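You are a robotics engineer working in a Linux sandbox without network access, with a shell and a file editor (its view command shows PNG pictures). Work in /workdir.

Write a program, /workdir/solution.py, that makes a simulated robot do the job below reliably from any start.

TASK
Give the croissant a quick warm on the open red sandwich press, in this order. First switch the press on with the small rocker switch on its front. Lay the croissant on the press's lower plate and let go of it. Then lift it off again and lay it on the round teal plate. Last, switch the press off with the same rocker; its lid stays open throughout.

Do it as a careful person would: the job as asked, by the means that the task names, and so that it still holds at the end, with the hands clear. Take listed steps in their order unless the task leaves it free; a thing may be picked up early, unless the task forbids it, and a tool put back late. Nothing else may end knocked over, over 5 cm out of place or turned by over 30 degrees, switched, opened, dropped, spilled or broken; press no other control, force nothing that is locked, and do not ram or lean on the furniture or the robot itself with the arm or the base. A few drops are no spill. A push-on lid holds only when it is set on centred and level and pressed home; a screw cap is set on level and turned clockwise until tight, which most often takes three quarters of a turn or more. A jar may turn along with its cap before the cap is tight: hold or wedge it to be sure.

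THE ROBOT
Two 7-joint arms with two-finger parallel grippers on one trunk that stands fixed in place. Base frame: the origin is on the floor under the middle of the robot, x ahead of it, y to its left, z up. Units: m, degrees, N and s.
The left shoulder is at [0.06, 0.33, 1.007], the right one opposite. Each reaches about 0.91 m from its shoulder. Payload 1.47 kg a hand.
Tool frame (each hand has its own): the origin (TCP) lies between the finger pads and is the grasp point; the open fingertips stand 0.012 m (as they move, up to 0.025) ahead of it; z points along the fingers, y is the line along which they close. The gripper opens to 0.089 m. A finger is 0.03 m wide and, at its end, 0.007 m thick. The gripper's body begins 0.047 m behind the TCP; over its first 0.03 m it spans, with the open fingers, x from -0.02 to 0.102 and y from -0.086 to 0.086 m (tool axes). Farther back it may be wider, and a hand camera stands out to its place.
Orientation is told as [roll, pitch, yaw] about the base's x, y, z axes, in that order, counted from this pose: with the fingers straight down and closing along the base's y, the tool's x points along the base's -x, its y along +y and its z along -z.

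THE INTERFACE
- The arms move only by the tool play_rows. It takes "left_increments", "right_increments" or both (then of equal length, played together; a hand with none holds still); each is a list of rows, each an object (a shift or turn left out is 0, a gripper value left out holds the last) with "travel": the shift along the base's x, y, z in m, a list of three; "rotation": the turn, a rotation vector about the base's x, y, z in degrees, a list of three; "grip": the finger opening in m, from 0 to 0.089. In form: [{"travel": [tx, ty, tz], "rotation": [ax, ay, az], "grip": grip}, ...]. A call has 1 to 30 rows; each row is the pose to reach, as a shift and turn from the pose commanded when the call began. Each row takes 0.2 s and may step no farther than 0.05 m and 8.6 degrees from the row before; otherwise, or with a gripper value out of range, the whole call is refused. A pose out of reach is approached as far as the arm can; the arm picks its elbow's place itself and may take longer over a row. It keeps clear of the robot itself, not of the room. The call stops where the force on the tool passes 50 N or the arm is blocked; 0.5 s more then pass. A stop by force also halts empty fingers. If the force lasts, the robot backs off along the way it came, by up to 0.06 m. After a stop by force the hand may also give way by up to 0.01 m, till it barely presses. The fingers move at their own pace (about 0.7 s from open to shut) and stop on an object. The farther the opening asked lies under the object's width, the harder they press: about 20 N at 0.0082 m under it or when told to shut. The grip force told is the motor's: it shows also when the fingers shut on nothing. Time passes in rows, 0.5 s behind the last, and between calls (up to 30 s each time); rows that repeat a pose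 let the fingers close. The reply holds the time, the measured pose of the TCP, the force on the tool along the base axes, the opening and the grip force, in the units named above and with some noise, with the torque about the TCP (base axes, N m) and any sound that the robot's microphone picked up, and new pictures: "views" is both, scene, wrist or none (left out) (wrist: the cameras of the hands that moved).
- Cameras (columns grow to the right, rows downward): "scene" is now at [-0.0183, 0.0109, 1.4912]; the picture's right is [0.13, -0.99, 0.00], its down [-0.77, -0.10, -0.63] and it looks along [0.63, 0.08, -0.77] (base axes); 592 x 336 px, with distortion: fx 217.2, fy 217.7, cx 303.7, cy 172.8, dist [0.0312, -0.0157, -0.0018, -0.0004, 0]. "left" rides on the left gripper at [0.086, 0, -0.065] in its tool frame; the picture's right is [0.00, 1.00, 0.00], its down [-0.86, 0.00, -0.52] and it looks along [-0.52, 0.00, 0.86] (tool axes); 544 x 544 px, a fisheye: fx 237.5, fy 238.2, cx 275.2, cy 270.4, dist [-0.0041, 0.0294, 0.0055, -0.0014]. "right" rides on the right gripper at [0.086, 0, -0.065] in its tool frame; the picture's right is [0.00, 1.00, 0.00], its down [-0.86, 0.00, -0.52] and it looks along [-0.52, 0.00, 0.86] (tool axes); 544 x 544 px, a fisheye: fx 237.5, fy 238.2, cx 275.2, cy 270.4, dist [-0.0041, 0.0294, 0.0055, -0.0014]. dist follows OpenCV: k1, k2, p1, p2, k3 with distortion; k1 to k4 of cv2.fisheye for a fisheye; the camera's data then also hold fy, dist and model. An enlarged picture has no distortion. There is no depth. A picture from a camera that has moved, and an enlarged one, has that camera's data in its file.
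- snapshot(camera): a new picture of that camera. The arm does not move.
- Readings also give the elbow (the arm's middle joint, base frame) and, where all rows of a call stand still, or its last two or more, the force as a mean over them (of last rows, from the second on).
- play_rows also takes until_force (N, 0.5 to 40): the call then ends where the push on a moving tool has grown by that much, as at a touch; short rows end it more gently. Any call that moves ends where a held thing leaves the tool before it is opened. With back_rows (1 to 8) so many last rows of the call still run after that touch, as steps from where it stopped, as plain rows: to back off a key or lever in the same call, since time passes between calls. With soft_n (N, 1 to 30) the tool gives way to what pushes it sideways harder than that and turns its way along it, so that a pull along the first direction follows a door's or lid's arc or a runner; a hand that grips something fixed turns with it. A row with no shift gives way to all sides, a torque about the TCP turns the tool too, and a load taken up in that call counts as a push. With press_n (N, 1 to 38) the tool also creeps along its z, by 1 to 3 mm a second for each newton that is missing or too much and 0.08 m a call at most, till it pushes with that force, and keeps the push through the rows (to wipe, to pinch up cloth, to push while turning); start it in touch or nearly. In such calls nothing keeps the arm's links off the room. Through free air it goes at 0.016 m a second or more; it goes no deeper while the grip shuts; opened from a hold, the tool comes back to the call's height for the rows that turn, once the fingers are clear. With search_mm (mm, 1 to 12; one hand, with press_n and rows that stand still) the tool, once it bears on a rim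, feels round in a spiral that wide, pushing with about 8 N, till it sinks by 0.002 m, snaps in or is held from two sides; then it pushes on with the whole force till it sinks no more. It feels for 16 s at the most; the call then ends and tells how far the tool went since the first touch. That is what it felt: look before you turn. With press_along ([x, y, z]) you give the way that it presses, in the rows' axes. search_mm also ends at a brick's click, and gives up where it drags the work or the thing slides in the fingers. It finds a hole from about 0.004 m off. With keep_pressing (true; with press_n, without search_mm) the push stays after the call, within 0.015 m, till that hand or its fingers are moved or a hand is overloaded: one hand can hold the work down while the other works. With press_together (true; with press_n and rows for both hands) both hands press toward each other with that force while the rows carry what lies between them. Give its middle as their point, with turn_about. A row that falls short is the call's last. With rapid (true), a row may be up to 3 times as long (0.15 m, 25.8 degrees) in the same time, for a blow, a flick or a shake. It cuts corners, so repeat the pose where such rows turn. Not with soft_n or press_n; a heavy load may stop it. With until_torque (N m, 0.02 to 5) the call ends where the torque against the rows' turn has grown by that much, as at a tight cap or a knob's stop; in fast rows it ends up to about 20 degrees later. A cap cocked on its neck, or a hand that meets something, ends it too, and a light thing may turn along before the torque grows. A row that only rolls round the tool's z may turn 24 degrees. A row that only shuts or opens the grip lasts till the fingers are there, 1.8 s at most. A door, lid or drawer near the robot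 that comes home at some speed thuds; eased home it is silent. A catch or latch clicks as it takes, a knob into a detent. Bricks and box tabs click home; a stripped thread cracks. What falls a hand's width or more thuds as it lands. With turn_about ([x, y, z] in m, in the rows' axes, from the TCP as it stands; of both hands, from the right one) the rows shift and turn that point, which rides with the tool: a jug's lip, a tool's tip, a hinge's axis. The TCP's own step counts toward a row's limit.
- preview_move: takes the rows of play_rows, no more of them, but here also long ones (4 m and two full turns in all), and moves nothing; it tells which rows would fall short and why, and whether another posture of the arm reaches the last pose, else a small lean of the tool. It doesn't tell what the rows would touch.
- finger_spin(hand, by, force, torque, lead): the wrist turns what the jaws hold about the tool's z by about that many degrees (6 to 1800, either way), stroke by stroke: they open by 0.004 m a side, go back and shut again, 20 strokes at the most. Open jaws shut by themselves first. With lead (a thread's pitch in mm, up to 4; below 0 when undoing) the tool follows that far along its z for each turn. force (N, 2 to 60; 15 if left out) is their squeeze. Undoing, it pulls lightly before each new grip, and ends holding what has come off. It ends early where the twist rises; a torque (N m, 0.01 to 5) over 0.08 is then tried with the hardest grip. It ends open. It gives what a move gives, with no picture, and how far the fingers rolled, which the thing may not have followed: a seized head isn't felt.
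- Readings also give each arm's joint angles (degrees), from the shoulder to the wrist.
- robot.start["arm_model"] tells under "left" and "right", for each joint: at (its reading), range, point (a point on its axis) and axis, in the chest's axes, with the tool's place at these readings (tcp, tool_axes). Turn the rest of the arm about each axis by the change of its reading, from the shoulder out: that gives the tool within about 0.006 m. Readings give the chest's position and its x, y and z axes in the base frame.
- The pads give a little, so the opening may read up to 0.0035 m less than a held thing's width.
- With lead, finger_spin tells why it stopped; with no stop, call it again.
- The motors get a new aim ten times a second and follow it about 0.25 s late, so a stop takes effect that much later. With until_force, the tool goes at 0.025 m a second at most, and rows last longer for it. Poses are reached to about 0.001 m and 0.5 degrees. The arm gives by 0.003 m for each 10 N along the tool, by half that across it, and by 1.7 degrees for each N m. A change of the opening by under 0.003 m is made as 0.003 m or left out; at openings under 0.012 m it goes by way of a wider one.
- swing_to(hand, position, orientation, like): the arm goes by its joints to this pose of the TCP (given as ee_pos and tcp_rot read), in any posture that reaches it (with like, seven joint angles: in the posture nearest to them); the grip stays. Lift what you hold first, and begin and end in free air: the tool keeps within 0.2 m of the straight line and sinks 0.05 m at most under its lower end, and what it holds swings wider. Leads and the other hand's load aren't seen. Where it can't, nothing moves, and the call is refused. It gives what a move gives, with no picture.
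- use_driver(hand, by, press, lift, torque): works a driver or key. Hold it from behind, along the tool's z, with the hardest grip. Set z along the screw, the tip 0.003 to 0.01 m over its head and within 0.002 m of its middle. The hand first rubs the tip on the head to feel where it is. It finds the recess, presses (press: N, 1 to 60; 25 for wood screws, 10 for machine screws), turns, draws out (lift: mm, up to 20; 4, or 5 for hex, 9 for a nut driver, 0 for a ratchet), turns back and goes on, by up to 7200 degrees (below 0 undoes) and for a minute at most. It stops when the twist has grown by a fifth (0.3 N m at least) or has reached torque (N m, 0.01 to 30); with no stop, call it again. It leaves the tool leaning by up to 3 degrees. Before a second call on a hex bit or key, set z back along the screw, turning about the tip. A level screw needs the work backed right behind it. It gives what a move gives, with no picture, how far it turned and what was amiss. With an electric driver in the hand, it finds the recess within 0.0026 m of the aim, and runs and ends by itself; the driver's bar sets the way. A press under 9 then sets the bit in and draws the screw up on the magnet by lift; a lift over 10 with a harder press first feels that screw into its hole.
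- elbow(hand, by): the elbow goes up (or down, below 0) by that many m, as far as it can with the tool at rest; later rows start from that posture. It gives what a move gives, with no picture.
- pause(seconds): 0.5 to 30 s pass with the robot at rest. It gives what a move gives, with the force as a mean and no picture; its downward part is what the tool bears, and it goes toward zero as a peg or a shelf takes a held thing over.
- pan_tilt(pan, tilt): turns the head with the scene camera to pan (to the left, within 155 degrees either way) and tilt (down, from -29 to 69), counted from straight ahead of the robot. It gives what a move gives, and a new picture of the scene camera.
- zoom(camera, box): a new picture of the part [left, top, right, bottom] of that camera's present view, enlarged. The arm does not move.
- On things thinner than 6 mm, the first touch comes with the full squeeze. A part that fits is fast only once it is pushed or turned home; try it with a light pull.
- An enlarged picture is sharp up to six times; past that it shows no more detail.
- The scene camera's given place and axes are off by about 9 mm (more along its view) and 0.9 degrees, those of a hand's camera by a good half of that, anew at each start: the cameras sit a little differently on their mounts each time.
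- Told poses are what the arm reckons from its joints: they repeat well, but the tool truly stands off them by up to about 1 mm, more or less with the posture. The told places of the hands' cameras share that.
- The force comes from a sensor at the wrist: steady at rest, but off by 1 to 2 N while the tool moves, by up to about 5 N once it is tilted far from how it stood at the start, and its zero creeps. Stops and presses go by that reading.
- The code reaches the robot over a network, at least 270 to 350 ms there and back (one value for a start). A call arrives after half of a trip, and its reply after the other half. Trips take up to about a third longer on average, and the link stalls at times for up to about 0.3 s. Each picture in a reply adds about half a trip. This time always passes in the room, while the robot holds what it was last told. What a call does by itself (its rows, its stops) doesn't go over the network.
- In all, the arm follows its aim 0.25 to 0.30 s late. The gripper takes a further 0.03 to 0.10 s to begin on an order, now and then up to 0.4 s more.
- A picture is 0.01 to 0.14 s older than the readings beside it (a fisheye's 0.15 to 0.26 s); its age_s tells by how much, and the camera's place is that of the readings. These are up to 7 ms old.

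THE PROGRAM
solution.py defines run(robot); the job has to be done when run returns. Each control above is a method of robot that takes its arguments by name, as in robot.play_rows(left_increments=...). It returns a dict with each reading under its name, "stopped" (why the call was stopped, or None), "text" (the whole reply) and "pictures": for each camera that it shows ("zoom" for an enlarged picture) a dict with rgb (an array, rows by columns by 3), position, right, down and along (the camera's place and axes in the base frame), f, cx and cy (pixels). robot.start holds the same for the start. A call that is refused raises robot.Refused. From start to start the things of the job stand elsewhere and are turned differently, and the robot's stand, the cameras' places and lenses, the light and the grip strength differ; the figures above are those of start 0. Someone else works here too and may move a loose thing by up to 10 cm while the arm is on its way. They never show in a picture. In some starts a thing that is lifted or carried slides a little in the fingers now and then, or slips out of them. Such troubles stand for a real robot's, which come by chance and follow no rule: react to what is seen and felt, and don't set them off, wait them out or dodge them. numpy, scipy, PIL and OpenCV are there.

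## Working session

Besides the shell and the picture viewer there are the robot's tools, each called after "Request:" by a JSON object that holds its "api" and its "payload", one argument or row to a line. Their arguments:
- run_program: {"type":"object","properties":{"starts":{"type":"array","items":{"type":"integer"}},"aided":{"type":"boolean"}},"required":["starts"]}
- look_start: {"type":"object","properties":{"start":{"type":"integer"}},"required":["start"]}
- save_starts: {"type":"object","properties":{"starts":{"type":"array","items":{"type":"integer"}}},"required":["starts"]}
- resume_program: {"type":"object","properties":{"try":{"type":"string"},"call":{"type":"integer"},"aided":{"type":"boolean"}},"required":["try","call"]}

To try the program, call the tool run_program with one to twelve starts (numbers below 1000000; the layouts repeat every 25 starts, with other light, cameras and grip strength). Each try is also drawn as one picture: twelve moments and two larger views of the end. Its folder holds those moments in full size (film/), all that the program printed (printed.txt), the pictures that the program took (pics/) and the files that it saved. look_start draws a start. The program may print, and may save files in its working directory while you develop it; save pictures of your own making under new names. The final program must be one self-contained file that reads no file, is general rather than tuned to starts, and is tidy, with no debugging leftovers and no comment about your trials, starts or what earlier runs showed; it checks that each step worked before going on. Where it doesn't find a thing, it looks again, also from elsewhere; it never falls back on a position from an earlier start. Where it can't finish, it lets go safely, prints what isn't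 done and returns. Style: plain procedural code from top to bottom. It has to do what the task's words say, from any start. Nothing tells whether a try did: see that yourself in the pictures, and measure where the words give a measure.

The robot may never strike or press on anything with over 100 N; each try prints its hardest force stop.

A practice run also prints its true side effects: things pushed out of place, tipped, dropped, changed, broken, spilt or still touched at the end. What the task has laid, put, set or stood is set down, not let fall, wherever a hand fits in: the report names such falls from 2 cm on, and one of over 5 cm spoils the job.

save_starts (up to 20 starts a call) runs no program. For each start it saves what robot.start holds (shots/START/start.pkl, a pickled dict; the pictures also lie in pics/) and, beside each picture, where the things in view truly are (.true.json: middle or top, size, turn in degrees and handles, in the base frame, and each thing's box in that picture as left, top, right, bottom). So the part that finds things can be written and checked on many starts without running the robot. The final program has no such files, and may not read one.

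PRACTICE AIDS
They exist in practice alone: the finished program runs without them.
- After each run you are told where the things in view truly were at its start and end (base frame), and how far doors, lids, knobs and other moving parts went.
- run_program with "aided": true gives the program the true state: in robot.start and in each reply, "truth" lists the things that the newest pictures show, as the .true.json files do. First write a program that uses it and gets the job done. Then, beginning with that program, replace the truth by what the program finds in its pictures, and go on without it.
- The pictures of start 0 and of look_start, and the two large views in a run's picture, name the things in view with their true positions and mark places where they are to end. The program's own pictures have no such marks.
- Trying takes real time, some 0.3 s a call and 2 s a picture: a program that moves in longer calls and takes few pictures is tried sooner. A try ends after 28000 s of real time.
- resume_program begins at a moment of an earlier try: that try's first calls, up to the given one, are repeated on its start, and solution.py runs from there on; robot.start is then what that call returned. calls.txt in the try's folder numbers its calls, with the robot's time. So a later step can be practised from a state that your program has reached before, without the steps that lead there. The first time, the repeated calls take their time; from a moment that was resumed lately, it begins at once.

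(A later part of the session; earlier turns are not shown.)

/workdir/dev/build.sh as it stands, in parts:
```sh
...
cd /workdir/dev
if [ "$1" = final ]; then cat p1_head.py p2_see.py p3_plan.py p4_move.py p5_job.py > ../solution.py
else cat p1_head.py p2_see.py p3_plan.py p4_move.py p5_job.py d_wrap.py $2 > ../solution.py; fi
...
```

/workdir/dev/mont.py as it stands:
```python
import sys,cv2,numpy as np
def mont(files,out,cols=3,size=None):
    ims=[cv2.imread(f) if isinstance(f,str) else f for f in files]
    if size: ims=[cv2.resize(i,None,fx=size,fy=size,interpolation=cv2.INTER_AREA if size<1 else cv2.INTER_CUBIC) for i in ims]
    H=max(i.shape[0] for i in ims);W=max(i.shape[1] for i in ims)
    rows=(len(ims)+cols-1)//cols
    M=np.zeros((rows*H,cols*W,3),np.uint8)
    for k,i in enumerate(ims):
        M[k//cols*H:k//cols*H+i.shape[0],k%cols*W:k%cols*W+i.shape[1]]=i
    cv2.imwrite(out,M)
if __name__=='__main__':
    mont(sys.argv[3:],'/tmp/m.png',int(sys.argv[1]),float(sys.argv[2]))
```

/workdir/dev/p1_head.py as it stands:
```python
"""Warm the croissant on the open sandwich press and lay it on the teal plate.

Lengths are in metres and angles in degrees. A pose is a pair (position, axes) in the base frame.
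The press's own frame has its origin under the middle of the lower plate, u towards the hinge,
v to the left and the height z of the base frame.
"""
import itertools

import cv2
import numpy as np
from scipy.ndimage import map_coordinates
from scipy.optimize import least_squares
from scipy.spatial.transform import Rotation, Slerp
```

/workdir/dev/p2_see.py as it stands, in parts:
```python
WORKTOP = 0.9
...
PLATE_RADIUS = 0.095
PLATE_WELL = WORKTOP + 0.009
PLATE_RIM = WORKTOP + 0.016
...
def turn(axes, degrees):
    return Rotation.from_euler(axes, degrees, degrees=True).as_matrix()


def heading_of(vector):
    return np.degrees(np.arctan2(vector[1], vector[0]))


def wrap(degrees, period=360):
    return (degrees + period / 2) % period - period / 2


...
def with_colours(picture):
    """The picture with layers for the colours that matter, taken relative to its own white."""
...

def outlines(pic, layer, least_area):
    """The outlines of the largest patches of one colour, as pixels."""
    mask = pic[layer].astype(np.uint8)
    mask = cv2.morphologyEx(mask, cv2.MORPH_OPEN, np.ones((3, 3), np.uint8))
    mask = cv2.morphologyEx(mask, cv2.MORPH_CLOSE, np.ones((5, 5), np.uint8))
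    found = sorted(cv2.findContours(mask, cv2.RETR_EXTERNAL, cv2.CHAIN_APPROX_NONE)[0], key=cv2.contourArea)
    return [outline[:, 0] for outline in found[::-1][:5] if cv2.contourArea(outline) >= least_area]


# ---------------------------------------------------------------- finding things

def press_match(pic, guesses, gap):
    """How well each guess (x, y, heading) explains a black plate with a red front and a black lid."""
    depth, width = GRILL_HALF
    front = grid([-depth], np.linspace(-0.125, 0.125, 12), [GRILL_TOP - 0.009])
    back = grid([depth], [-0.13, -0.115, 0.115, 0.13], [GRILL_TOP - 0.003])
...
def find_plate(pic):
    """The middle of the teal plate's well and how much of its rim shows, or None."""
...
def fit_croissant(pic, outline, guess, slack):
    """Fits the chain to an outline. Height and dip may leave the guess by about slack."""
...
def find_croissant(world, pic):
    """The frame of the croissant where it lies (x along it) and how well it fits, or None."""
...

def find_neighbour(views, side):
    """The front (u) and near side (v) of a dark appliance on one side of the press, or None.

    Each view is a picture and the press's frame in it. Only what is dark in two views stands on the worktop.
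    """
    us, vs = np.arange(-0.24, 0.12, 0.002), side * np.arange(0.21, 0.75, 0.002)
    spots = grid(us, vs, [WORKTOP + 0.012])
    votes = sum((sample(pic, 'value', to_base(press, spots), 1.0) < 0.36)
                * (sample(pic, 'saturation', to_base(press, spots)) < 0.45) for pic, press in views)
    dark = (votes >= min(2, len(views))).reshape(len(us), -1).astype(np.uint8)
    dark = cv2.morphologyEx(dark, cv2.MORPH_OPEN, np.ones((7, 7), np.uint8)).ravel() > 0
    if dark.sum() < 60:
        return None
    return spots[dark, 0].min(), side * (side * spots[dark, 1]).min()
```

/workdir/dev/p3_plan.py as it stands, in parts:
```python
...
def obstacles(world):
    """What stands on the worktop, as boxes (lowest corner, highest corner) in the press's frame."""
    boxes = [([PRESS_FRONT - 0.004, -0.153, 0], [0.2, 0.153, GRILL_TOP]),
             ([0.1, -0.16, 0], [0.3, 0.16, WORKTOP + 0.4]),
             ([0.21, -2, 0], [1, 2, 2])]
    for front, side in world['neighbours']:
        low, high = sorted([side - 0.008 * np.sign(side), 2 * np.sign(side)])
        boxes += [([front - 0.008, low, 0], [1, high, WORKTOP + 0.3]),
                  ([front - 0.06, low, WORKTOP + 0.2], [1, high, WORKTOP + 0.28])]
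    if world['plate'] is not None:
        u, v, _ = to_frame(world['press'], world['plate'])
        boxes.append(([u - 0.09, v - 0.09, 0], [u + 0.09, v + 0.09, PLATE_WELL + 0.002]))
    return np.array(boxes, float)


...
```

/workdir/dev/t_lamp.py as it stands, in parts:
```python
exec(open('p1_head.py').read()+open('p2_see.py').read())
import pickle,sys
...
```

Request:
{"api": "run_program", "payload": {
  "starts": [0],
  "aided": true
}}

```text
start 0: the program ran to its end; ended at 272 s after 159 calls; force stops 0; side effects: none; picture: runs/009_start0/film.png
truly, at the start (base frame, m): sandwich press switch middle [0.699, -0.11, 0.928], turned to -7.0 degrees (shut -7.0, open 7.0); croissant middle [0.568, -0.267, 0.927], turned -62.0 degrees; second sandwich press plate top [0.819, 0.0, 0.958], turned -90.0 degrees; teal plate middle [0.695, 0.272, 0.908], turned -5.0 degrees; mini oven door middle [0.697, -0.611, 1.043], turned to -0.0 degrees (shut 0.0, open 88.0); mini oven temperature dial middle [0.683, -0.831, 1.092], turned to -0.0 degrees (shut 0.0, open 270.0); mini oven timer dial middle [0.683, -0.831, 0.994], turned to 0.0 degrees (shut 0.0, open 270.0)
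truly, at the end (base frame, m): sandwich press switch middle [0.699, -0.11, 0.928], turned to -7.0 degrees (shut -7.0, open 7.0); croissant middle [0.693, 0.264, 0.933], turned 0.0 degrees; second sandwich press plate top [0.819, 0.0, 0.958], turned -90.0 degrees; teal plate middle [0.695, 0.272, 0.908], turned -5.0 degrees; toaster browning dial middle [0.671, 0.47, 0.938], turned to 100.0 degrees (shut 0.0, open 250.0); mini oven door middle [0.697, -0.611, 1.043], turned to -0.0 degrees (shut 0.0, open 88.0); toaster cancel button middle [0.675, 0.53, 0.938], slid to -0.0 (shut 0.0, open 0.002)
truly, parts that move: sandwich press switch turns from -7 (shut) to 7 (open) degrees: -7 at the start, -7 to 7 on the way, -7 at the end; mini oven door turns from 0 (shut) to 88 (open) degrees: -0 at the start, -0 to -0 on the way, -0 at the end; mini oven temperature dial turns from 0 (shut) to 270 (open) degrees: -0 at the start, -0 to -0 on the way, -0 at the end; mini oven timer dial turns from 0 (shut) to 270 (open) degrees: 0 at the start, 0 to 0 on the way, 0 at the end; toaster browning dial turns from 0 (shut) to 250 (open) degrees: 100 at the start, 100 to 100 on the way, 100 at the end; toaster cancel button slides from 0 (shut) to 2 (open) mm: -0 at the start, -0 to -0 on the way, -0 at the end; toaster lever slides from 0 (shut) to 76 (open) mm: -0 at the start, -0 to -0 on the way, -0 at the end; sandwich press plate turns from 0 (shut) to 100 (open) degrees: 100 at the start, 100 to 100 on the way, 100 at the end
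done
```

```bash
cd /workdir/runs/009_start0 && sed -n '/^lay_croissant/,$p' log.txt | cut -c1-215 | head -150
```

```text
lay_croissant  grill_goals on_grill
  transfer  grill_goals
    choose_transfer  ([490..<[0.8125, 0.0578, 0.985] [-10, 0, 0]>],arr)
        #30 t56.9 play_rows right n17 <[0.3792, -0.4208, 1.2192] [4, -45, -179]> F [0.2, 1.3, 0.0] w 0.0888 0.0 J [2, -58, -16, 136, -2, 58, -16] 
      go_to True  
      #31 t57.9 swing_to right n0 <[0.3795, -0.4197, 1.2202] [5, -45, -180]> F [0.2, 0.3, -0.1] w 0.0888 0.0 J [2, -59, -16, 136, -2, 57, -16] 
    => choose_transfer (left,402,<[0.8122, -0.0022, 0.985] [150, 0, 0]>) [180.  42.   0.   0.] 
      #34 t64.9 play_rows left n28 <[0.5516, -0.2202, 1.0058] [-61, -42, -180]> F [0.4, -0.1, 0.3] w 0.0888 0.1 J [28, 30, 23, 92, 1, 20, -18] 
      #35 t66.1 play_rows left n1 <[0.5576, -0.2416, 0.9969] [-63, -42, -180]> F [0.2, 0.2, -0.3] w 0.0888 0.0 J [30, 34, 22, 86, -1, 22, -18] 
    go_to True  
    reach_round  left 402
      #36 picture left
      find_plate None  
      find_croissant {frame:<[0.5683, -0.2673, 0.927] [118, 0, 0]> fit:0.9448 cost:0.1379} ERR [0.3, -0.3, -0.0] -0.4 
      #37 t69.0 play_rows left n7 <[0.5605, -0.2533, 0.9735] [-63, -42, 180]> F [0.2, 0.1, -0.2] w 0.0888 0.1 J [31, 38, 22, 84, -2, 20, -18] 
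      #38 picture left
      find_plate None  
      find_croissant {frame:<[0.5679, -0.2673, 0.927] [118, 0, 0]> fit:0.9444 cost:0.1557} ERR [-0.1, -0.3, -0.0] -0.3 
      #39 t73.3 play_rows left n14 <[0.5629, -0.2575, 0.9548] [-62, -42, 180]> F [0.1, 0.2, -0.1] w 0.0888 0.1 J [32, 40, 21, 83, -2, 18, -17] 
      #40 picture left
      find_plate None  
      find_croissant {frame:<[0.5682, -0.2685, 0.9269] [-62, 0, 0]> fit:0.8134 cost:0.3459} ERR [0.2, -1.5, -0.1] -0.1 
      #41 t77.6 play_rows left n14 <[0.5667, -0.2641, 0.9349] [-62, -42, -180]> F [0.1, 0.2, -0.1] w 0.0888 0.0 J [34, 43, 19, 81, -3, 17, -16] 
      #42 picture left
      find_plate None  
      find_croissant {frame:<[0.5646, -0.2611, 0.9255] [112, 24, 0]> fit:0.6639 cost:0.5894} ERR [-3.4, 5.9, -1.5] -6.1 
    => reach_round False  
    #43 t80.9 play_rows left n9 <[0.5574, -0.2419, 0.9973] [-63, -42, -180]> F [0.1, 0.1, -0.2] w 0.0888 0.1 J [30, 34, 22, 85, -1, 22, -18] 
    find_again  left
      #44 picture left
      find_plate None  
      find_croissant {frame:<[0.5684, -0.2675, 0.927] [118, 0, 0]> fit:0.9448 cost:0.1412} ERR [0.4, -0.5, -0.0] -0.4 
    => find_again True  
  => transfer False  (1.6s)
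  transfer  grill_goals
    choose_transfer  ([490..<[0.8125, 0.0578, 0.985] [-10, 0, 0]>],arr)
    => choose_transfer (left,402,<[0.8122, -0.0022, 0.985] [150, 0, 0]>) [180.  42.   0.   0.] 
      #47 t83.5 play_rows left n1 <[0.5578, -0.2466, 0.9971] [-63, -42, 180]> F [0.0, -0.1, -0.5] w 0.0888 0.0 J [30, 35, 22, 84, -1, 22, -18] 
    go_to True  
    reach_round  left 402
      #48 picture left
      find_plate None  
      find_croissant {frame:<[0.568, -0.2675, 0.927] [118, 0, 0]> fit:0.9448 cost:0.138} ERR [0.0, -0.5, -0.0] -0.4 
      #49 t86.5 play_rows left n7 <[0.5598, -0.2529, 0.9739] [-62, -42, 180]> F [0.0, 0.2, 0.0] w 0.0888 0.0 J [32, 38, 21, 84, -2, 20, -16] 
      #50 picture left
      find_plate None  
      find_croissant {frame:<[0.5678, -0.2676, 0.9269] [118, 0, 0]> fit:0.944 cost:0.1531} ERR [-0.2, -0.6, -0.1] -0.4 
      #51 t90.7 play_rows left n14 <[0.5625, -0.2585, 0.9543] [-62, -42, 180]> F [0.1, 0.0, -0.3] w 0.0888 0.0 J [33, 40, 20, 83, -2, 18, -16] 
      #52 picture left
      find_plate None  
      find_croissant {frame:<[0.568, -0.268, 0.9269] [118, 0, 0]> fit:0.8284 cost:0.3472} ERR [-0.0, -1.0, -0.1] -0.4 
      #53 t95.0 play_rows left n14 <[0.5667, -0.2639, 0.9354] [-62, -42, 180]> F [0.0, 0.2, -0.2] w 0.0888 0.0 J [33, 43, 20, 82, -3, 17, -16] 
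      #54 picture left
      find_plate None  
      find_croissant {frame:<[0.5691, -0.2702, 0.9256] [-61, 3, 0]> fit:0.6387 cost:0.6093} ERR [1.1, -3.2, -1.4] 1.4 
    => reach_round True  
    squeeze  left
      #55 t97.0 play_rows left n1 <[0.5667, -0.2638, 0.9349] [-63, -42, 180]> F [0.2, 0.3, -0.2] w 0.0748 0.1 J [33, 43, 21, 82, -3, 17, -17] 
      #56 t98.6 play_rows left n1 <[0.5666, -0.2638, 0.935] [-63, -42, 180]> F [0.1, 0.1, -0.2] w 0.072 0.0 J [33, 43, 21, 82, -3, 17, -17] 
      #57 t99.6 play_rows left n1 <[0.5666, -0.2638, 0.935] [-63, -42, 180]> F [0.2, 0.2, -0.2] w 0.0687 0.1 J [33, 43, 21, 82, -3, 17, -17] 
      #58 t101.2 play_rows left n1 <[0.5667, -0.2638, 0.935] [-63, -42, 180]> F [0.1, 0.3, 0.0] w 0.0659 0.2 J [33, 43, 21, 82, -3, 17, -17] 
      #59 t102.5 play_rows left n1 <[0.5665, -0.2638, 0.9354] [-63, -42, 180]> F [-0.1, 0.2, 0.6] w 0.0629 0.2 J [33, 43, 21, 82, -3, 17, -17] 
      #60 t103.7 play_rows left n1 <[0.5665, -0.2636, 0.9357] [-63, -42, 180]> F [-0.2, 0.4, 0.7] w 0.0608 1.7 J [33, 43, 21, 82, -3, 17, -17] 
      #61 t104.8 play_rows left n1 <[0.5664, -0.2635, 0.9359] [-63, -42, 180]> F [-0.2, 0.5, 2.3] w 0.0584 2.9 J [33, 43, 21, 82, -3, 17, -17] 
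    => squeeze True  
    #62 t106.6 play_rows left n5 <[0.5661, -0.2637, 0.9551] [-63, -42, 180]> F [0.1, 0.1, -1.0] w 0.058 2.2 J [33, 42, 21, 81, -3, 19, -17] 
    carry_to  left 402 <[0.8122, -0.0022, 0.985] [150, 0, 0]>
      #63 t112.6 play_rows left n26 <[0.8084, 0.0004, 1.0136] [-30, -42, 180]> F [0.1, -0.2, -1.0] w 0.058 2.3 J [18, 46, 8, 61, 0, 31, -8] 
    => carry_to True  
    set_down  left 402 <[0.8122, -0.0022, 0.985] [150, 0, 0]>
      #64 t115.7 play_rows left n16 <[0.8081, -0.0002, 0.9995] [-30, -42, 180]> F [0.1, 0.0, -0.4] w 0.058 2.6 J [18, 46, 8, 63, 0, 29, -8] STOP stopped in row 11 (left hand): the force on the tool changed by as muc
    => set_down True  
    back_off  left 402
      #65 t116.9 play_rows left n1 <[0.8081, -0.0002, 0.9996] [-30, -42, 180]> F [-0.1, 0.1, -0.2] w 0.0888 0.1 J [18, 46, 8, 63, 0, 29, -8] 
      #66 t119.5 play_rows left n9 <[0.7921, 0.0097, 1.0619] [-30, -42, 180]> F [0.2, 0.0, -0.6] w 0.0888 0.1 J [18, 40, 8, 64, 0, 35, -8] 
    => back_off None  
    find_again  left
      #67 picture left
      find_plate None  
      find_croissant {frame:<[0.8121, -0.0064, 0.9857] [-30, 0, 0]> fit:0.9021 cost:0.4229} ERR [-0.9, -0.4, 0.7] 0.7 
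    => find_again True  
  => transfer True  (1.7s)
=> lay_croissant True  (3.2s)
lay_croissant  plate_goals on_plate
  transfer  plate_goals
    choose_transfer  ([36..<[0.6939, 0.2655, 0.936] [-10, 0, 0]>],arr)
    => choose_transfer (left,402,<[0.6939, 0.2655, 0.936] [180, 0, 0]>) [180.  42.   0.   0.] 
      #71 t125.6 play_rows left n1 <[0.7919, 0.005, 1.0569] [-30, -42, 180]> F [0.1, 0.1, -0.3] w 0.0888 0.1 J [18, 40, 8, 64, 0, 34, -8] 
    go_to True  
    reach_round  left 402
      #72 picture left
      find_plate None  
      find_croissant {frame:<[0.8124, -0.0062, 0.9855] [150, 0, 0]> fit:0.9592 cost:0.3411} ERR [-0.6, -0.2, 0.5] 0.7 
      #73 t128.4 play_rows left n7 <[0.798, 0.003, 1.0313] [-30, -42, 180]> F [-0.1, 0.0, -0.2] w 0.0888 0.0 J [18, 42, 8, 64, 0, 32, -8] 
      #74 picture left
      find_plate None  
      find_croissant {frame:<[0.813, -0.0066, 0.9855] [-30, 0, 0]> fit:0.8539 cost:0.39} ERR [0.0, -0.6, 0.5] 0.8 
      #75 t132.7 play_rows left n14 <[0.8043, -0.0018, 1.0128] [-30, -42, 180]> F [0.0, 0.1, -0.1] w 0.0888 0.1 J [18, 45, 8, 63, 0, 30, -8] 
      #76 picture left
      find_plate None  
      find_croissant {frame:<[0.8137, -0.0071, 0.9853] [-30, 0, 0]> fit:0.9024 cost:0.3144} ERR [0.7, -1.1, 0.3] 1.1 
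      #77 t136.9 play_rows left n14 <[0.8091, -0.005, 0.9938] [-30, -42, 180]> F [0.1, 0.1, -0.2] w 0.0888 0.0 J [19, 47, 8, 62, 0, 29, -8] 
      #78 picture left
      find_plate None  
      find_croissant {frame:<[0.7722, 0.0306, 0.9428] [160, -16, 0]> fit:0.7121 cost:0.2275} ERR [-40.8, 36.6, -42.2] 10.9 
    => reach_round False  
    #79 t140.5 play_rows left n9 <[0.7919, 0.005, 1.0569] [-30, -42, 180]> F [0.2, 0.1, -0.4] w 0.0888 0.0 J [18, 40, 8, 64, 0, 34, -8] 
    find_again  left
      #80 picture left
      find_plate None  
      find_croissant {frame:<[0.8123, -0.0063, 0.9856] [150, 0, 0]> fit:0.9527 cost:0.3451} ERR [-0.7, -0.3, 0.6] 0.7 
    => find_again True  
  => transfer False  
  transfer  plate_goals
    choose_transfer  ([36..<[0.6939, 0.2655, 0.936] [-10, 0, 0]>],arr)
    => choose_transfer (left,402,<[0.6939, 0.2655, 0.936] [180, 0, 0]>) [180.  42.   0.   0.] 
      #83 t142.8 play_rows left n1 <[0.792, 0.0061, 1.0555] [-30, -42, 180]> F [0.1, -0.1, -0.2] w 0.0888 0.1 J [18, 40, 8, 64, 0, 34, -8] 
    go_to True  
    reach_round  left 402
      #84 picture left
      find_plate None  
      find_croissant {frame:<[0.8121, -0.0064, 0.9857] [150, 0, 0]> fit:0.9257 cost:0.3757} ERR [-0.9, -0.4, 0.7] 0.8 
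      #85 t145.6 play_rows left n7 <[0.7982, 0.0017, 1.0325] [-30, -42, 180]> F [0.0, -0.2, -0.3] w 0.0888 0.1 J [18, 43, 8, 64, 0, 32, -8] 
      #86 picture left
      find_plate None  
      find_croissant {frame:<[0.8131, -0.0067, 0.9853] [150, 0, 0]> fit:0.7546 cost:0.5178} ERR [0.1, -0.7, 0.3] 1.2 
      #87 t149.8 play_rows left n14 <[0.8035, -0.0013, 1.0134] [-30, -42, 180]> F [0.1, -0.1, -0.2] w 0.0888 0.1 J [18, 45, 8, 63, 0, 31, -8] 
      #88 picture left
      find_plate None  
      find_croissant {frame:<[0.814, -0.0071, 0.9852] [-30, 0, 0]> fit:0.7851 cost:0.4518} ERR [1.0, -1.1, 0.2] 1.2 
      #89 t154.2 play_rows left n15 <[0.8104, -0.0048, 0.9934] [-30, -42, 180]> F [0.0, 0.0, -0.3] w 0.0888 0.0 J [19, 48, 8, 62, -1, 29, -8] 
      #90 picture left
      find_plate None  
      find_croissant {frame:<[0.8064, -0.0045, 0.9876] [155, 32, 0]> fit:0.6797 cost:0.5028} ERR [-6.6, 1.5, 2.6] 6.2 
    => reach_round False  
    #91 t157.8 play_rows left n9 <[0.7919, 0.0056, 1.0551] [-30, -42, 180]> F [0.0, -0.1, -0.4] w 0.0888 0.0 J [18, 40, 8, 64, 0, 34, -8] 
    find_again  left
      #92 picture left
      find_plate None  
      find_croissant {frame:<[0.8124, -0.0063, 0.9857] [150, 0, 0]> fit:0.9329 cost:0.3656} ERR [-0.6, -0.3, 0.7] 0.7 
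    => find_again True  
  => transfer False  
  transfer  plate_goals
    choose_transfer  ([36..<[0.6939, 0.2655, 0.936] [-10, 0, 0]>],arr)
    => choose_transfer (left,402,<[0.6939, 0.2655, 0.936] [180, 0, 0]>) [180.  42.   0.   0.] 
      #95 t160.0 play_rows left n1 <[0.7916, 0.0064, 1.0561] [-30, -42, 180]> F [-0.1, 0.0, -0.4] w 0.0888 0.0 J [18, 40, 9, 64, 0, 34, -8] 
    go_to True  
    reach_round  left 402
      #96 picture left
      find_plate None  
```

View /workdir/runs/009_start0/film.png

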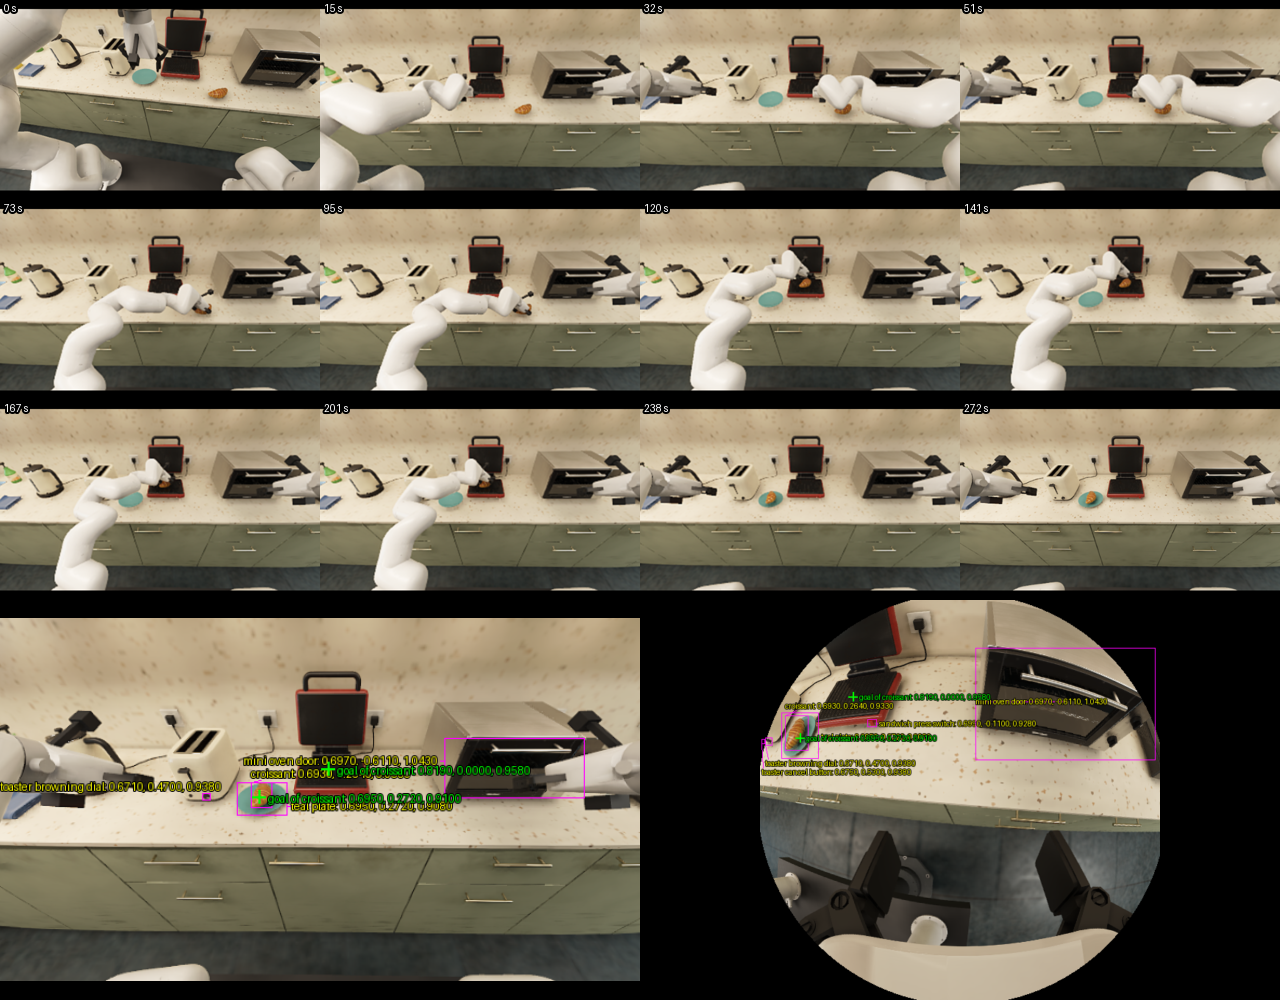

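```bash
cd /workdir/dev && cat > t_view.py <<'EOF'
exec(open('p1_head.py').read()+open('p2_see.py').read())
import pickle,sys
from mont import mont
D={d['n']:d for d in pickle.load(open(f'../runs/{sys.argv[1]}/data.pkl','rb'))}
ims=[]
for n in map(int,sys.argv[2:]):
    d=D[n]; pic=with_colours(d['pic'])
    im=pic['rgb'][:,:,::-1].copy()
    for o in outlines(pic,'crust',60): im[o[:,1],o[:,0]]=(0,255,0)
    for o in outlines(pic,'teal',80): im[o[:,1],o[:,0]]=(255,0,255)
    cv2.putText(im,str(n),(5,25),0,0.9,(0,255,255),2)
    ims.append(im); print(n,d['truth'].get('croissant'))
mont(ims,'/tmp/m.png',3)
EOF
python3 t_view.py 009_start0 36 40 42 67 76 78; sed -n '/^lay_croissant  plate/,$p' ../runs/009_start0/log.txt | grep -n "set_down\|STOP\|lamp\|heard\|find_plate {" | cut -c1-200
```

```text
36 {'name': 'croissant', 'centre': [0.568, -0.267, 0.927], 'size': [0.14, 0.066, 0.054], 'yaw': -62.0, 'tilt': 0, 'foot_top_z': [0.9, 0.954]}
40 {'name': 'croissant', 'centre': [0.568, -0.267, 0.927], 'size': [0.14, 0.066, 0.054], 'yaw': -62.0, 'tilt': 0, 'foot_top_z': [0.9, 0.954]}
42 {'name': 'croissant', 'centre': [0.568, -0.267, 0.927], 'size': [0.14, 0.066, 0.054], 'yaw': -62.0, 'tilt': 0, 'foot_top_z': [0.9, 0.954]}
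67 {'name': 'croissant', 'centre': [0.813, -0.006, 0.985], 'size': [0.14, 0.066, 0.054], 'yaw': -31.0, 'tilt': 0, 'foot_top_z': [0.958, 1.012]}
76 {'name': 'croissant', 'centre': [0.813, -0.006, 0.985], 'size': [0.14, 0.066, 0.054], 'yaw': -31.0, 'tilt': 0, 'foot_top_z': [0.958, 1.012]}
78 {'name': 'croissant', 'centre': [0.813, -0.006, 0.985], 'size': [0.14, 0.066, 0.054], 'yaw': -31.0, 'tilt': 0, 'foot_top_z': [0.958, 1.012]}
153:    set_down  left 402 <[0.6939, 0.2655, 0.936] [180, 0, 0]>
154:      #136 t225.9 play_rows left n15 <[0.6891, 0.2654, 0.9444] [0, -42, 180]> F [-0.1, -0.4, 0.2] w 0.058 3.5 J [21, 15, -17, 123, -12, 1, 18] STOP stopped in row 15 (left hand): the force on the 
155:    => set_down True  
162:      find_plate {middle:[0.6949, 0.2736, 0.909] fit:0.9583} ERR [-0.1, 1.6] 
178:    find_plate {middle:[0.6944, 0.2667, 0.909] fit:0.7083} ERR [-0.6, -5.3] 
188:    #150 t258.0 play_rows right n24 <[0.6643, -0.1106, 0.9515] [0, -25, -180]> F [0.1, 0.5, -0.6] w 0.0 16.4 J [-16, 26, 44, 102, -41, 42, 49]  heard: click
199:    find_plate {middle:[0.6943, 0.2673, 0.909] fit:0.7083} ERR [-0.7, -4.7] 
202:  lamp_glow 0.024404407  
```

View /tmp/m.png

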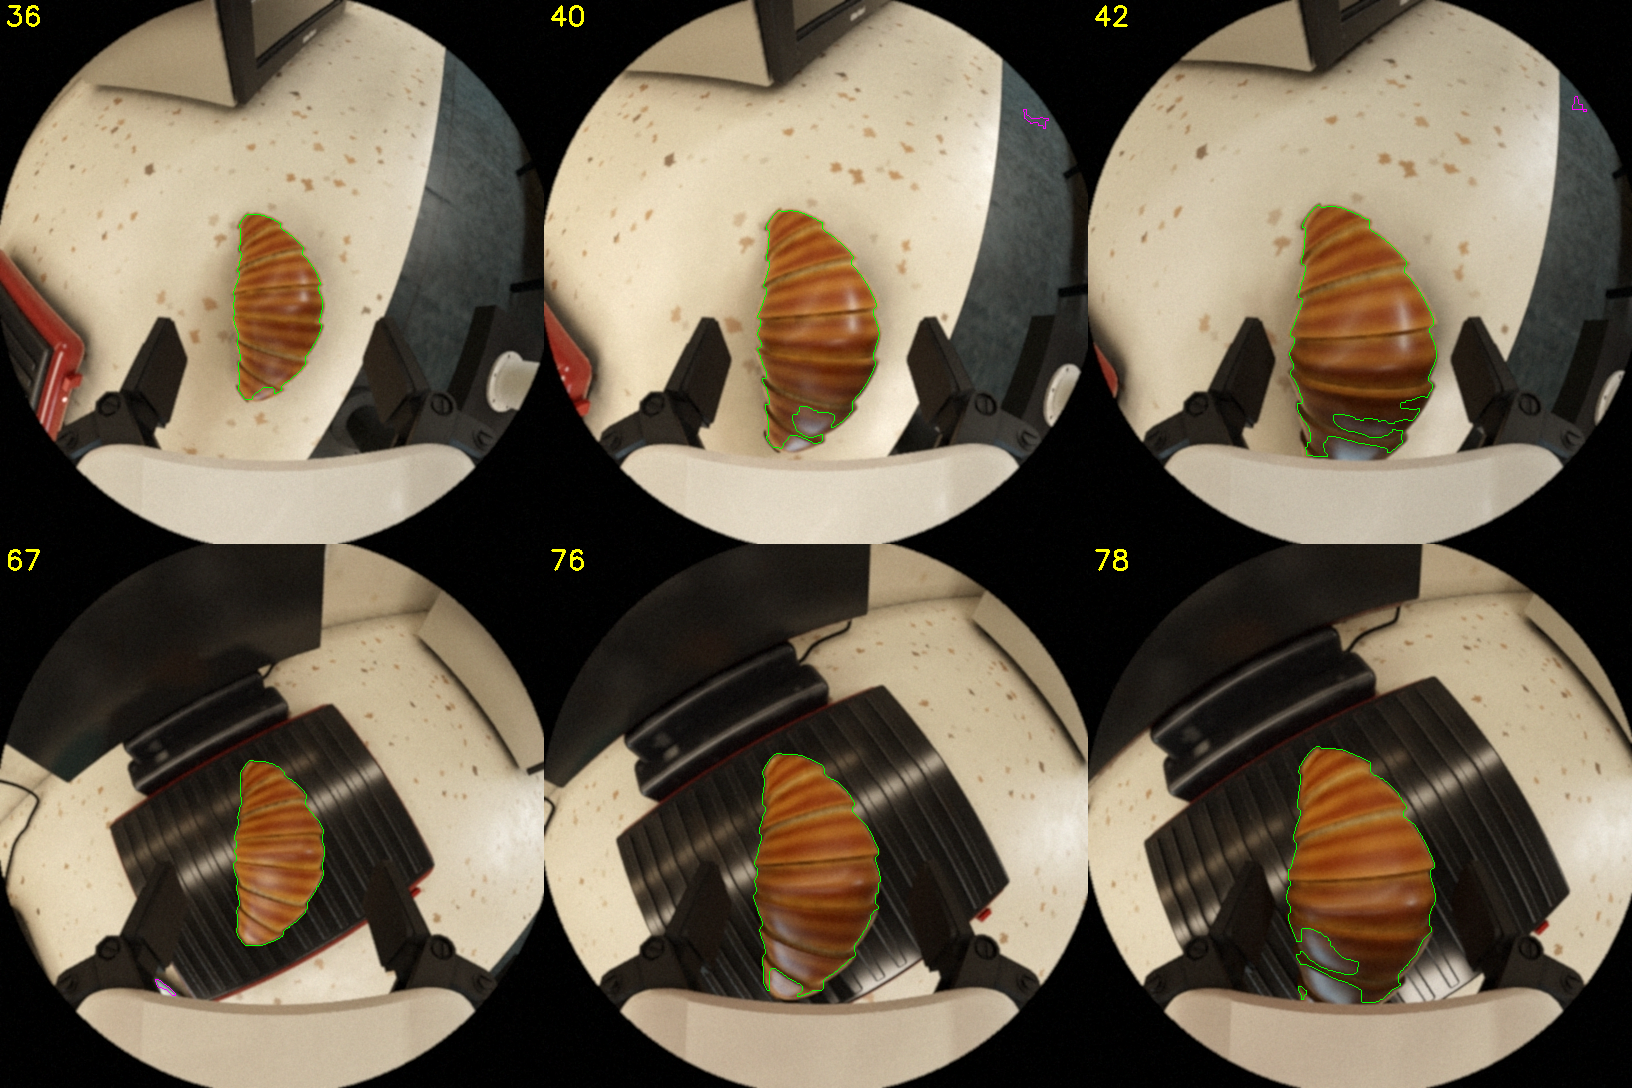

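```bash
cd /workdir/dev && python3 - <<'EOF'
s=open('p2_see.py').read()
a=s.index('def outlines'); b=s.index('# ---------------------------------------------------------------- finding things')
s=s[:a]+'''def outlines(pic, layer, least_area):
    """The outlines of the largest patches of one colour, as pixels, without the bites that shine and shadow leave."""
    mask = pic[layer].astype(np.uint8)
    mask = cv2.morphologyEx(mask, cv2.MORPH_OPEN, np.ones((3, 3), np.uint8))
    mask = cv2.morphologyEx(mask, cv2.MORPH_CLOSE, np.ones((5, 5), np.uint8))
    found = []
    for outline in sorted(cv2.findContours(mask, cv2.RETR_EXTERNAL, cv2.CHAIN_APPROX_NONE)[0], key=cv2.contourArea)[-5:]:
        area = cv2.contourArea(outline)
        if area >= least_area:
            hull = cv2.polylines(np.zeros_like(mask), [cv2.convexHull(outline)], True, 1, int(3 + np.sqrt(area) / 14))
            found.append(outline[hull[outline[:, 0, 1], outline[:, 0, 0]] > 0, 0])
    return found


'''+s[b:]
s=s.replace('PLATE_WELL = WORKTOP + 0.009','PLATE_WELL = WORKTOP + 0.006')
s=s.replace('''def find_neighbour''','''def track_croissant(pic, expected):
    """The frame of a croissant that still lies much as expected, from a picture taken close to it, or None."""
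    middle, axes = expected
    guess = [*middle, heading_of(axes[:, 0]), -np.degrees(np.arcsin(axes[2, 0]))]
    fits = [fit_croissant(pic, outline, np.array([*guess, bend]), [0.0005, 0.5])
            for outline in outlines(pic, 'crust', 2000) for bend in (-1, 1)]
    best = min(filter(None, fits), key=lambda fit: fit['cost'], default=None)
    return best if best and best['fit'] > 0.35 else None


def find_neighbour''')
open('p2_see.py','w').write(s)
s=open('p3_plan.py').read()
s=s.replace('PLATE_WELL + 0.002]','(PLATE_WELL + PLATE_RIM) / 2]')
open('p3_plan.py','w').write(s)
EOF
cat > t_track.py <<'EOF'
exec(open('p1_head.py').read()+open('p2_see.py').read())
import pickle,sys,glob
for f in sorted(sum([glob.glob(f'../runs/{a}*/data.pkl') for a in sys.argv[1:]],[])):
  for d in pickle.load(open(f,'rb')):
    if d['cam']=='scene' or not ('reach_round' in d['stack'] or 'find_again' in d['stack']): continue
    pic=with_colours(d['pic']); pic['position']=pic['position']+d['pose'][1]@d['world']['camera_shift'][d['cam']]
    c=d['truth']['croissant']
    e=lambda r: r and (((r['frame'][0]-c['centre'])*1000).round(1).tolist(),round(wrap(heading_of(r['frame'][1][:,0])-c['yaw'],180),1),round(r['fit'],2))
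    print(d['n'],round(d['pose'][0][2]-c['centre'][2],3),e(find_croissant(d['world'],pic)),e(track_croissant(pic,(np.array(c['centre'])+[.002,.002,0],turn('z',c['yaw']+2)))), (lambda p:p and (((p['middle']-d['truth']['teal plate']['centre'])*1000).round(1)[:2],p['fit']))(find_plate(pic)))
EOF
python3 t_track.py 009 | sed 's/np.float64//g'
```

```text
36 0.07 ([0.3, -0.2, -0.0], (-0.3), (0.99)) ([0.3, -0.2, -0.0], (-0.3), (0.99)) None
38 0.046 ([-0.0, -0.3, -0.0], (-0.3), (0.98)) ([-0.0, -0.3, -0.0], (-0.3), (0.98)) None
40 0.028 ([0.2, -1.3, -0.1], (-0.2), (0.95)) ([0.2, -1.3, -0.1], (-0.2), (0.95)) None
42 0.008 ([0.2, -1.4, -0.1], (0.9), (0.9)) ([0.2, -1.4, -0.1], (0.9), (0.9)) None
44 0.07 ([0.3, -0.4, -0.0], (-0.4), (0.99)) ([0.3, -0.4, -0.0], (-0.4), (0.99)) None
48 0.07 ([-0.0, -0.4, -0.0], (-0.4), (0.98)) ([-0.0, -0.4, -0.0], (-0.4), (0.98)) None
50 0.047 ([-0.3, -0.6, -0.0], (-0.4), (0.98)) ([-0.3, -0.6, -0.0], (-0.4), (0.98)) None
52 0.027 ([-0.1, -0.8, -0.1], (-0.4), (0.95)) ([-0.1, -0.8, -0.1], (-0.4), (0.95)) None
54 0.008 ([0.1, -1.1, -0.1], (0.6), (0.9)) ([0.1, -1.1, -0.1], (0.6), (0.9)) None
67 0.077 ([-0.9, -0.4, 0.7], (0.7), (0.9)) ([-0.9, -0.4, 0.7], (0.7), (0.9)) None
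72 0.072 ([-0.6, -0.2, 0.5], (0.7), (0.96)) ([-0.6, -0.2, 0.5], (0.7), (0.96)) None
74 0.046 ([-0.0, -0.5, 0.5], (0.8), (0.92)) ([-0.0, -0.5, 0.5], (0.8), (0.92)) None
76 0.028 ([0.6, -1.0, 0.4], (0.9), (0.95)) ([0.6, -1.0, 0.4], (0.9), (0.95)) None
78 0.009 ([2.1, -1.8, 0.2], (1.9), (0.89)) ([2.1, -1.8, 0.2], (1.9), (0.89)) None
80 0.072 ([-0.7, -0.3, 0.6], (0.7), (0.95)) ([-0.7, -0.3, 0.6], (0.7), (0.95)) None
84 0.071 ([-0.9, -0.4, 0.7], (0.8), (0.93)) ([-0.9, -0.4, 0.7], (0.8), (0.93)) None
86 0.047 ([0.0, -0.5, 0.5], (0.8), (0.91)) ([0.0, -0.5, 0.5], (0.8), (0.91)) None
88 0.028 ([0.8, -0.9, 0.3], (0.9), (0.97)) ([0.8, -0.9, 0.3], (0.9), (0.97)) None
90 0.008 ([2.3, -2.2, 0.1], (2.1), (0.85)) ([2.3, -2.2, 0.1], (2.1), (0.85)) None
92 0.07 ([-0.6, -0.3, 0.7], (0.7), (0.93)) ([-0.6, -0.3, 0.7], (0.7), (0.93)) None
96 0.071 ([-0.6, -0.3, 0.6], (0.7), (0.95)) ([-0.6, -0.3, 0.6], (0.7), (0.95)) None
98 0.048 ([-0.2, -0.4, 0.5], (1.0), (0.92)) ([-0.2, -0.4, 0.5], (1.0), (0.92)) None
100 0.028 ([0.8, -1.0, 0.4], (1.1), (0.96)) ([0.8, -1.0, 0.4], (1.1), (0.96)) None
102 0.009 ([2.4, -2.0, 0.1], (2.5), (0.87)) ([2.3, -1.9, 0.1], (2.3), (0.88)) None
104 0.071 ([-0.4, -0.6, 0.6], (0.8), (0.95)) ([-0.4, -0.6, 0.6], (0.8), (0.95)) None
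108 0.072 ([-0.5, -0.4, 0.6], (0.8), (0.95)) ([-0.5, -0.4, 0.6], (0.8), (0.95)) None
110 0.046 ([0.0, -0.4, 0.4], (0.8), (0.9)) ([0.0, -0.4, 0.4], (0.8), (0.9)) None
112 0.028 ([0.9, -0.9, 0.4], (0.9), (0.97)) ([0.9, -0.9, 0.4], (0.9), (0.97)) None
114 0.009 ([1.8, -1.7, 0.1], (1.5), (0.95)) ([1.9, -1.7, 0.1], (1.5), (0.95)) None
116 0.072 ([-0.6, -0.2, 0.6], (0.7), (0.95)) ([-0.6, -0.2, 0.6], (0.7), (0.95)) None
120 0.071 ([-0.5, -0.2, 0.7], (0.8), (0.93)) ([-0.5, -0.2, 0.7], (0.8), (0.93)) None
122 0.047 ([-0.1, -0.6, 0.5], (0.9), (0.92)) ([-0.1, -0.6, 0.5], (0.9), (0.92)) None
124 0.027 ([0.7, -1.1, 0.4], (0.8), (0.96)) ([0.7, -1.1, 0.4], (0.8), (0.96)) None
126 0.009 ([2.0, -1.8, 0.1], (1.4), (0.94)) ([2.0, -1.8, 0.1], (1.4), (0.94)) None
139 0.074 ([0.4, -0.1, -0.1], (0.1), (0.99)) ([0.4, -0.1, -0.1], (0.1), (0.99)) (array([-0.2,  1.8]), 0.9583333333333334)
```

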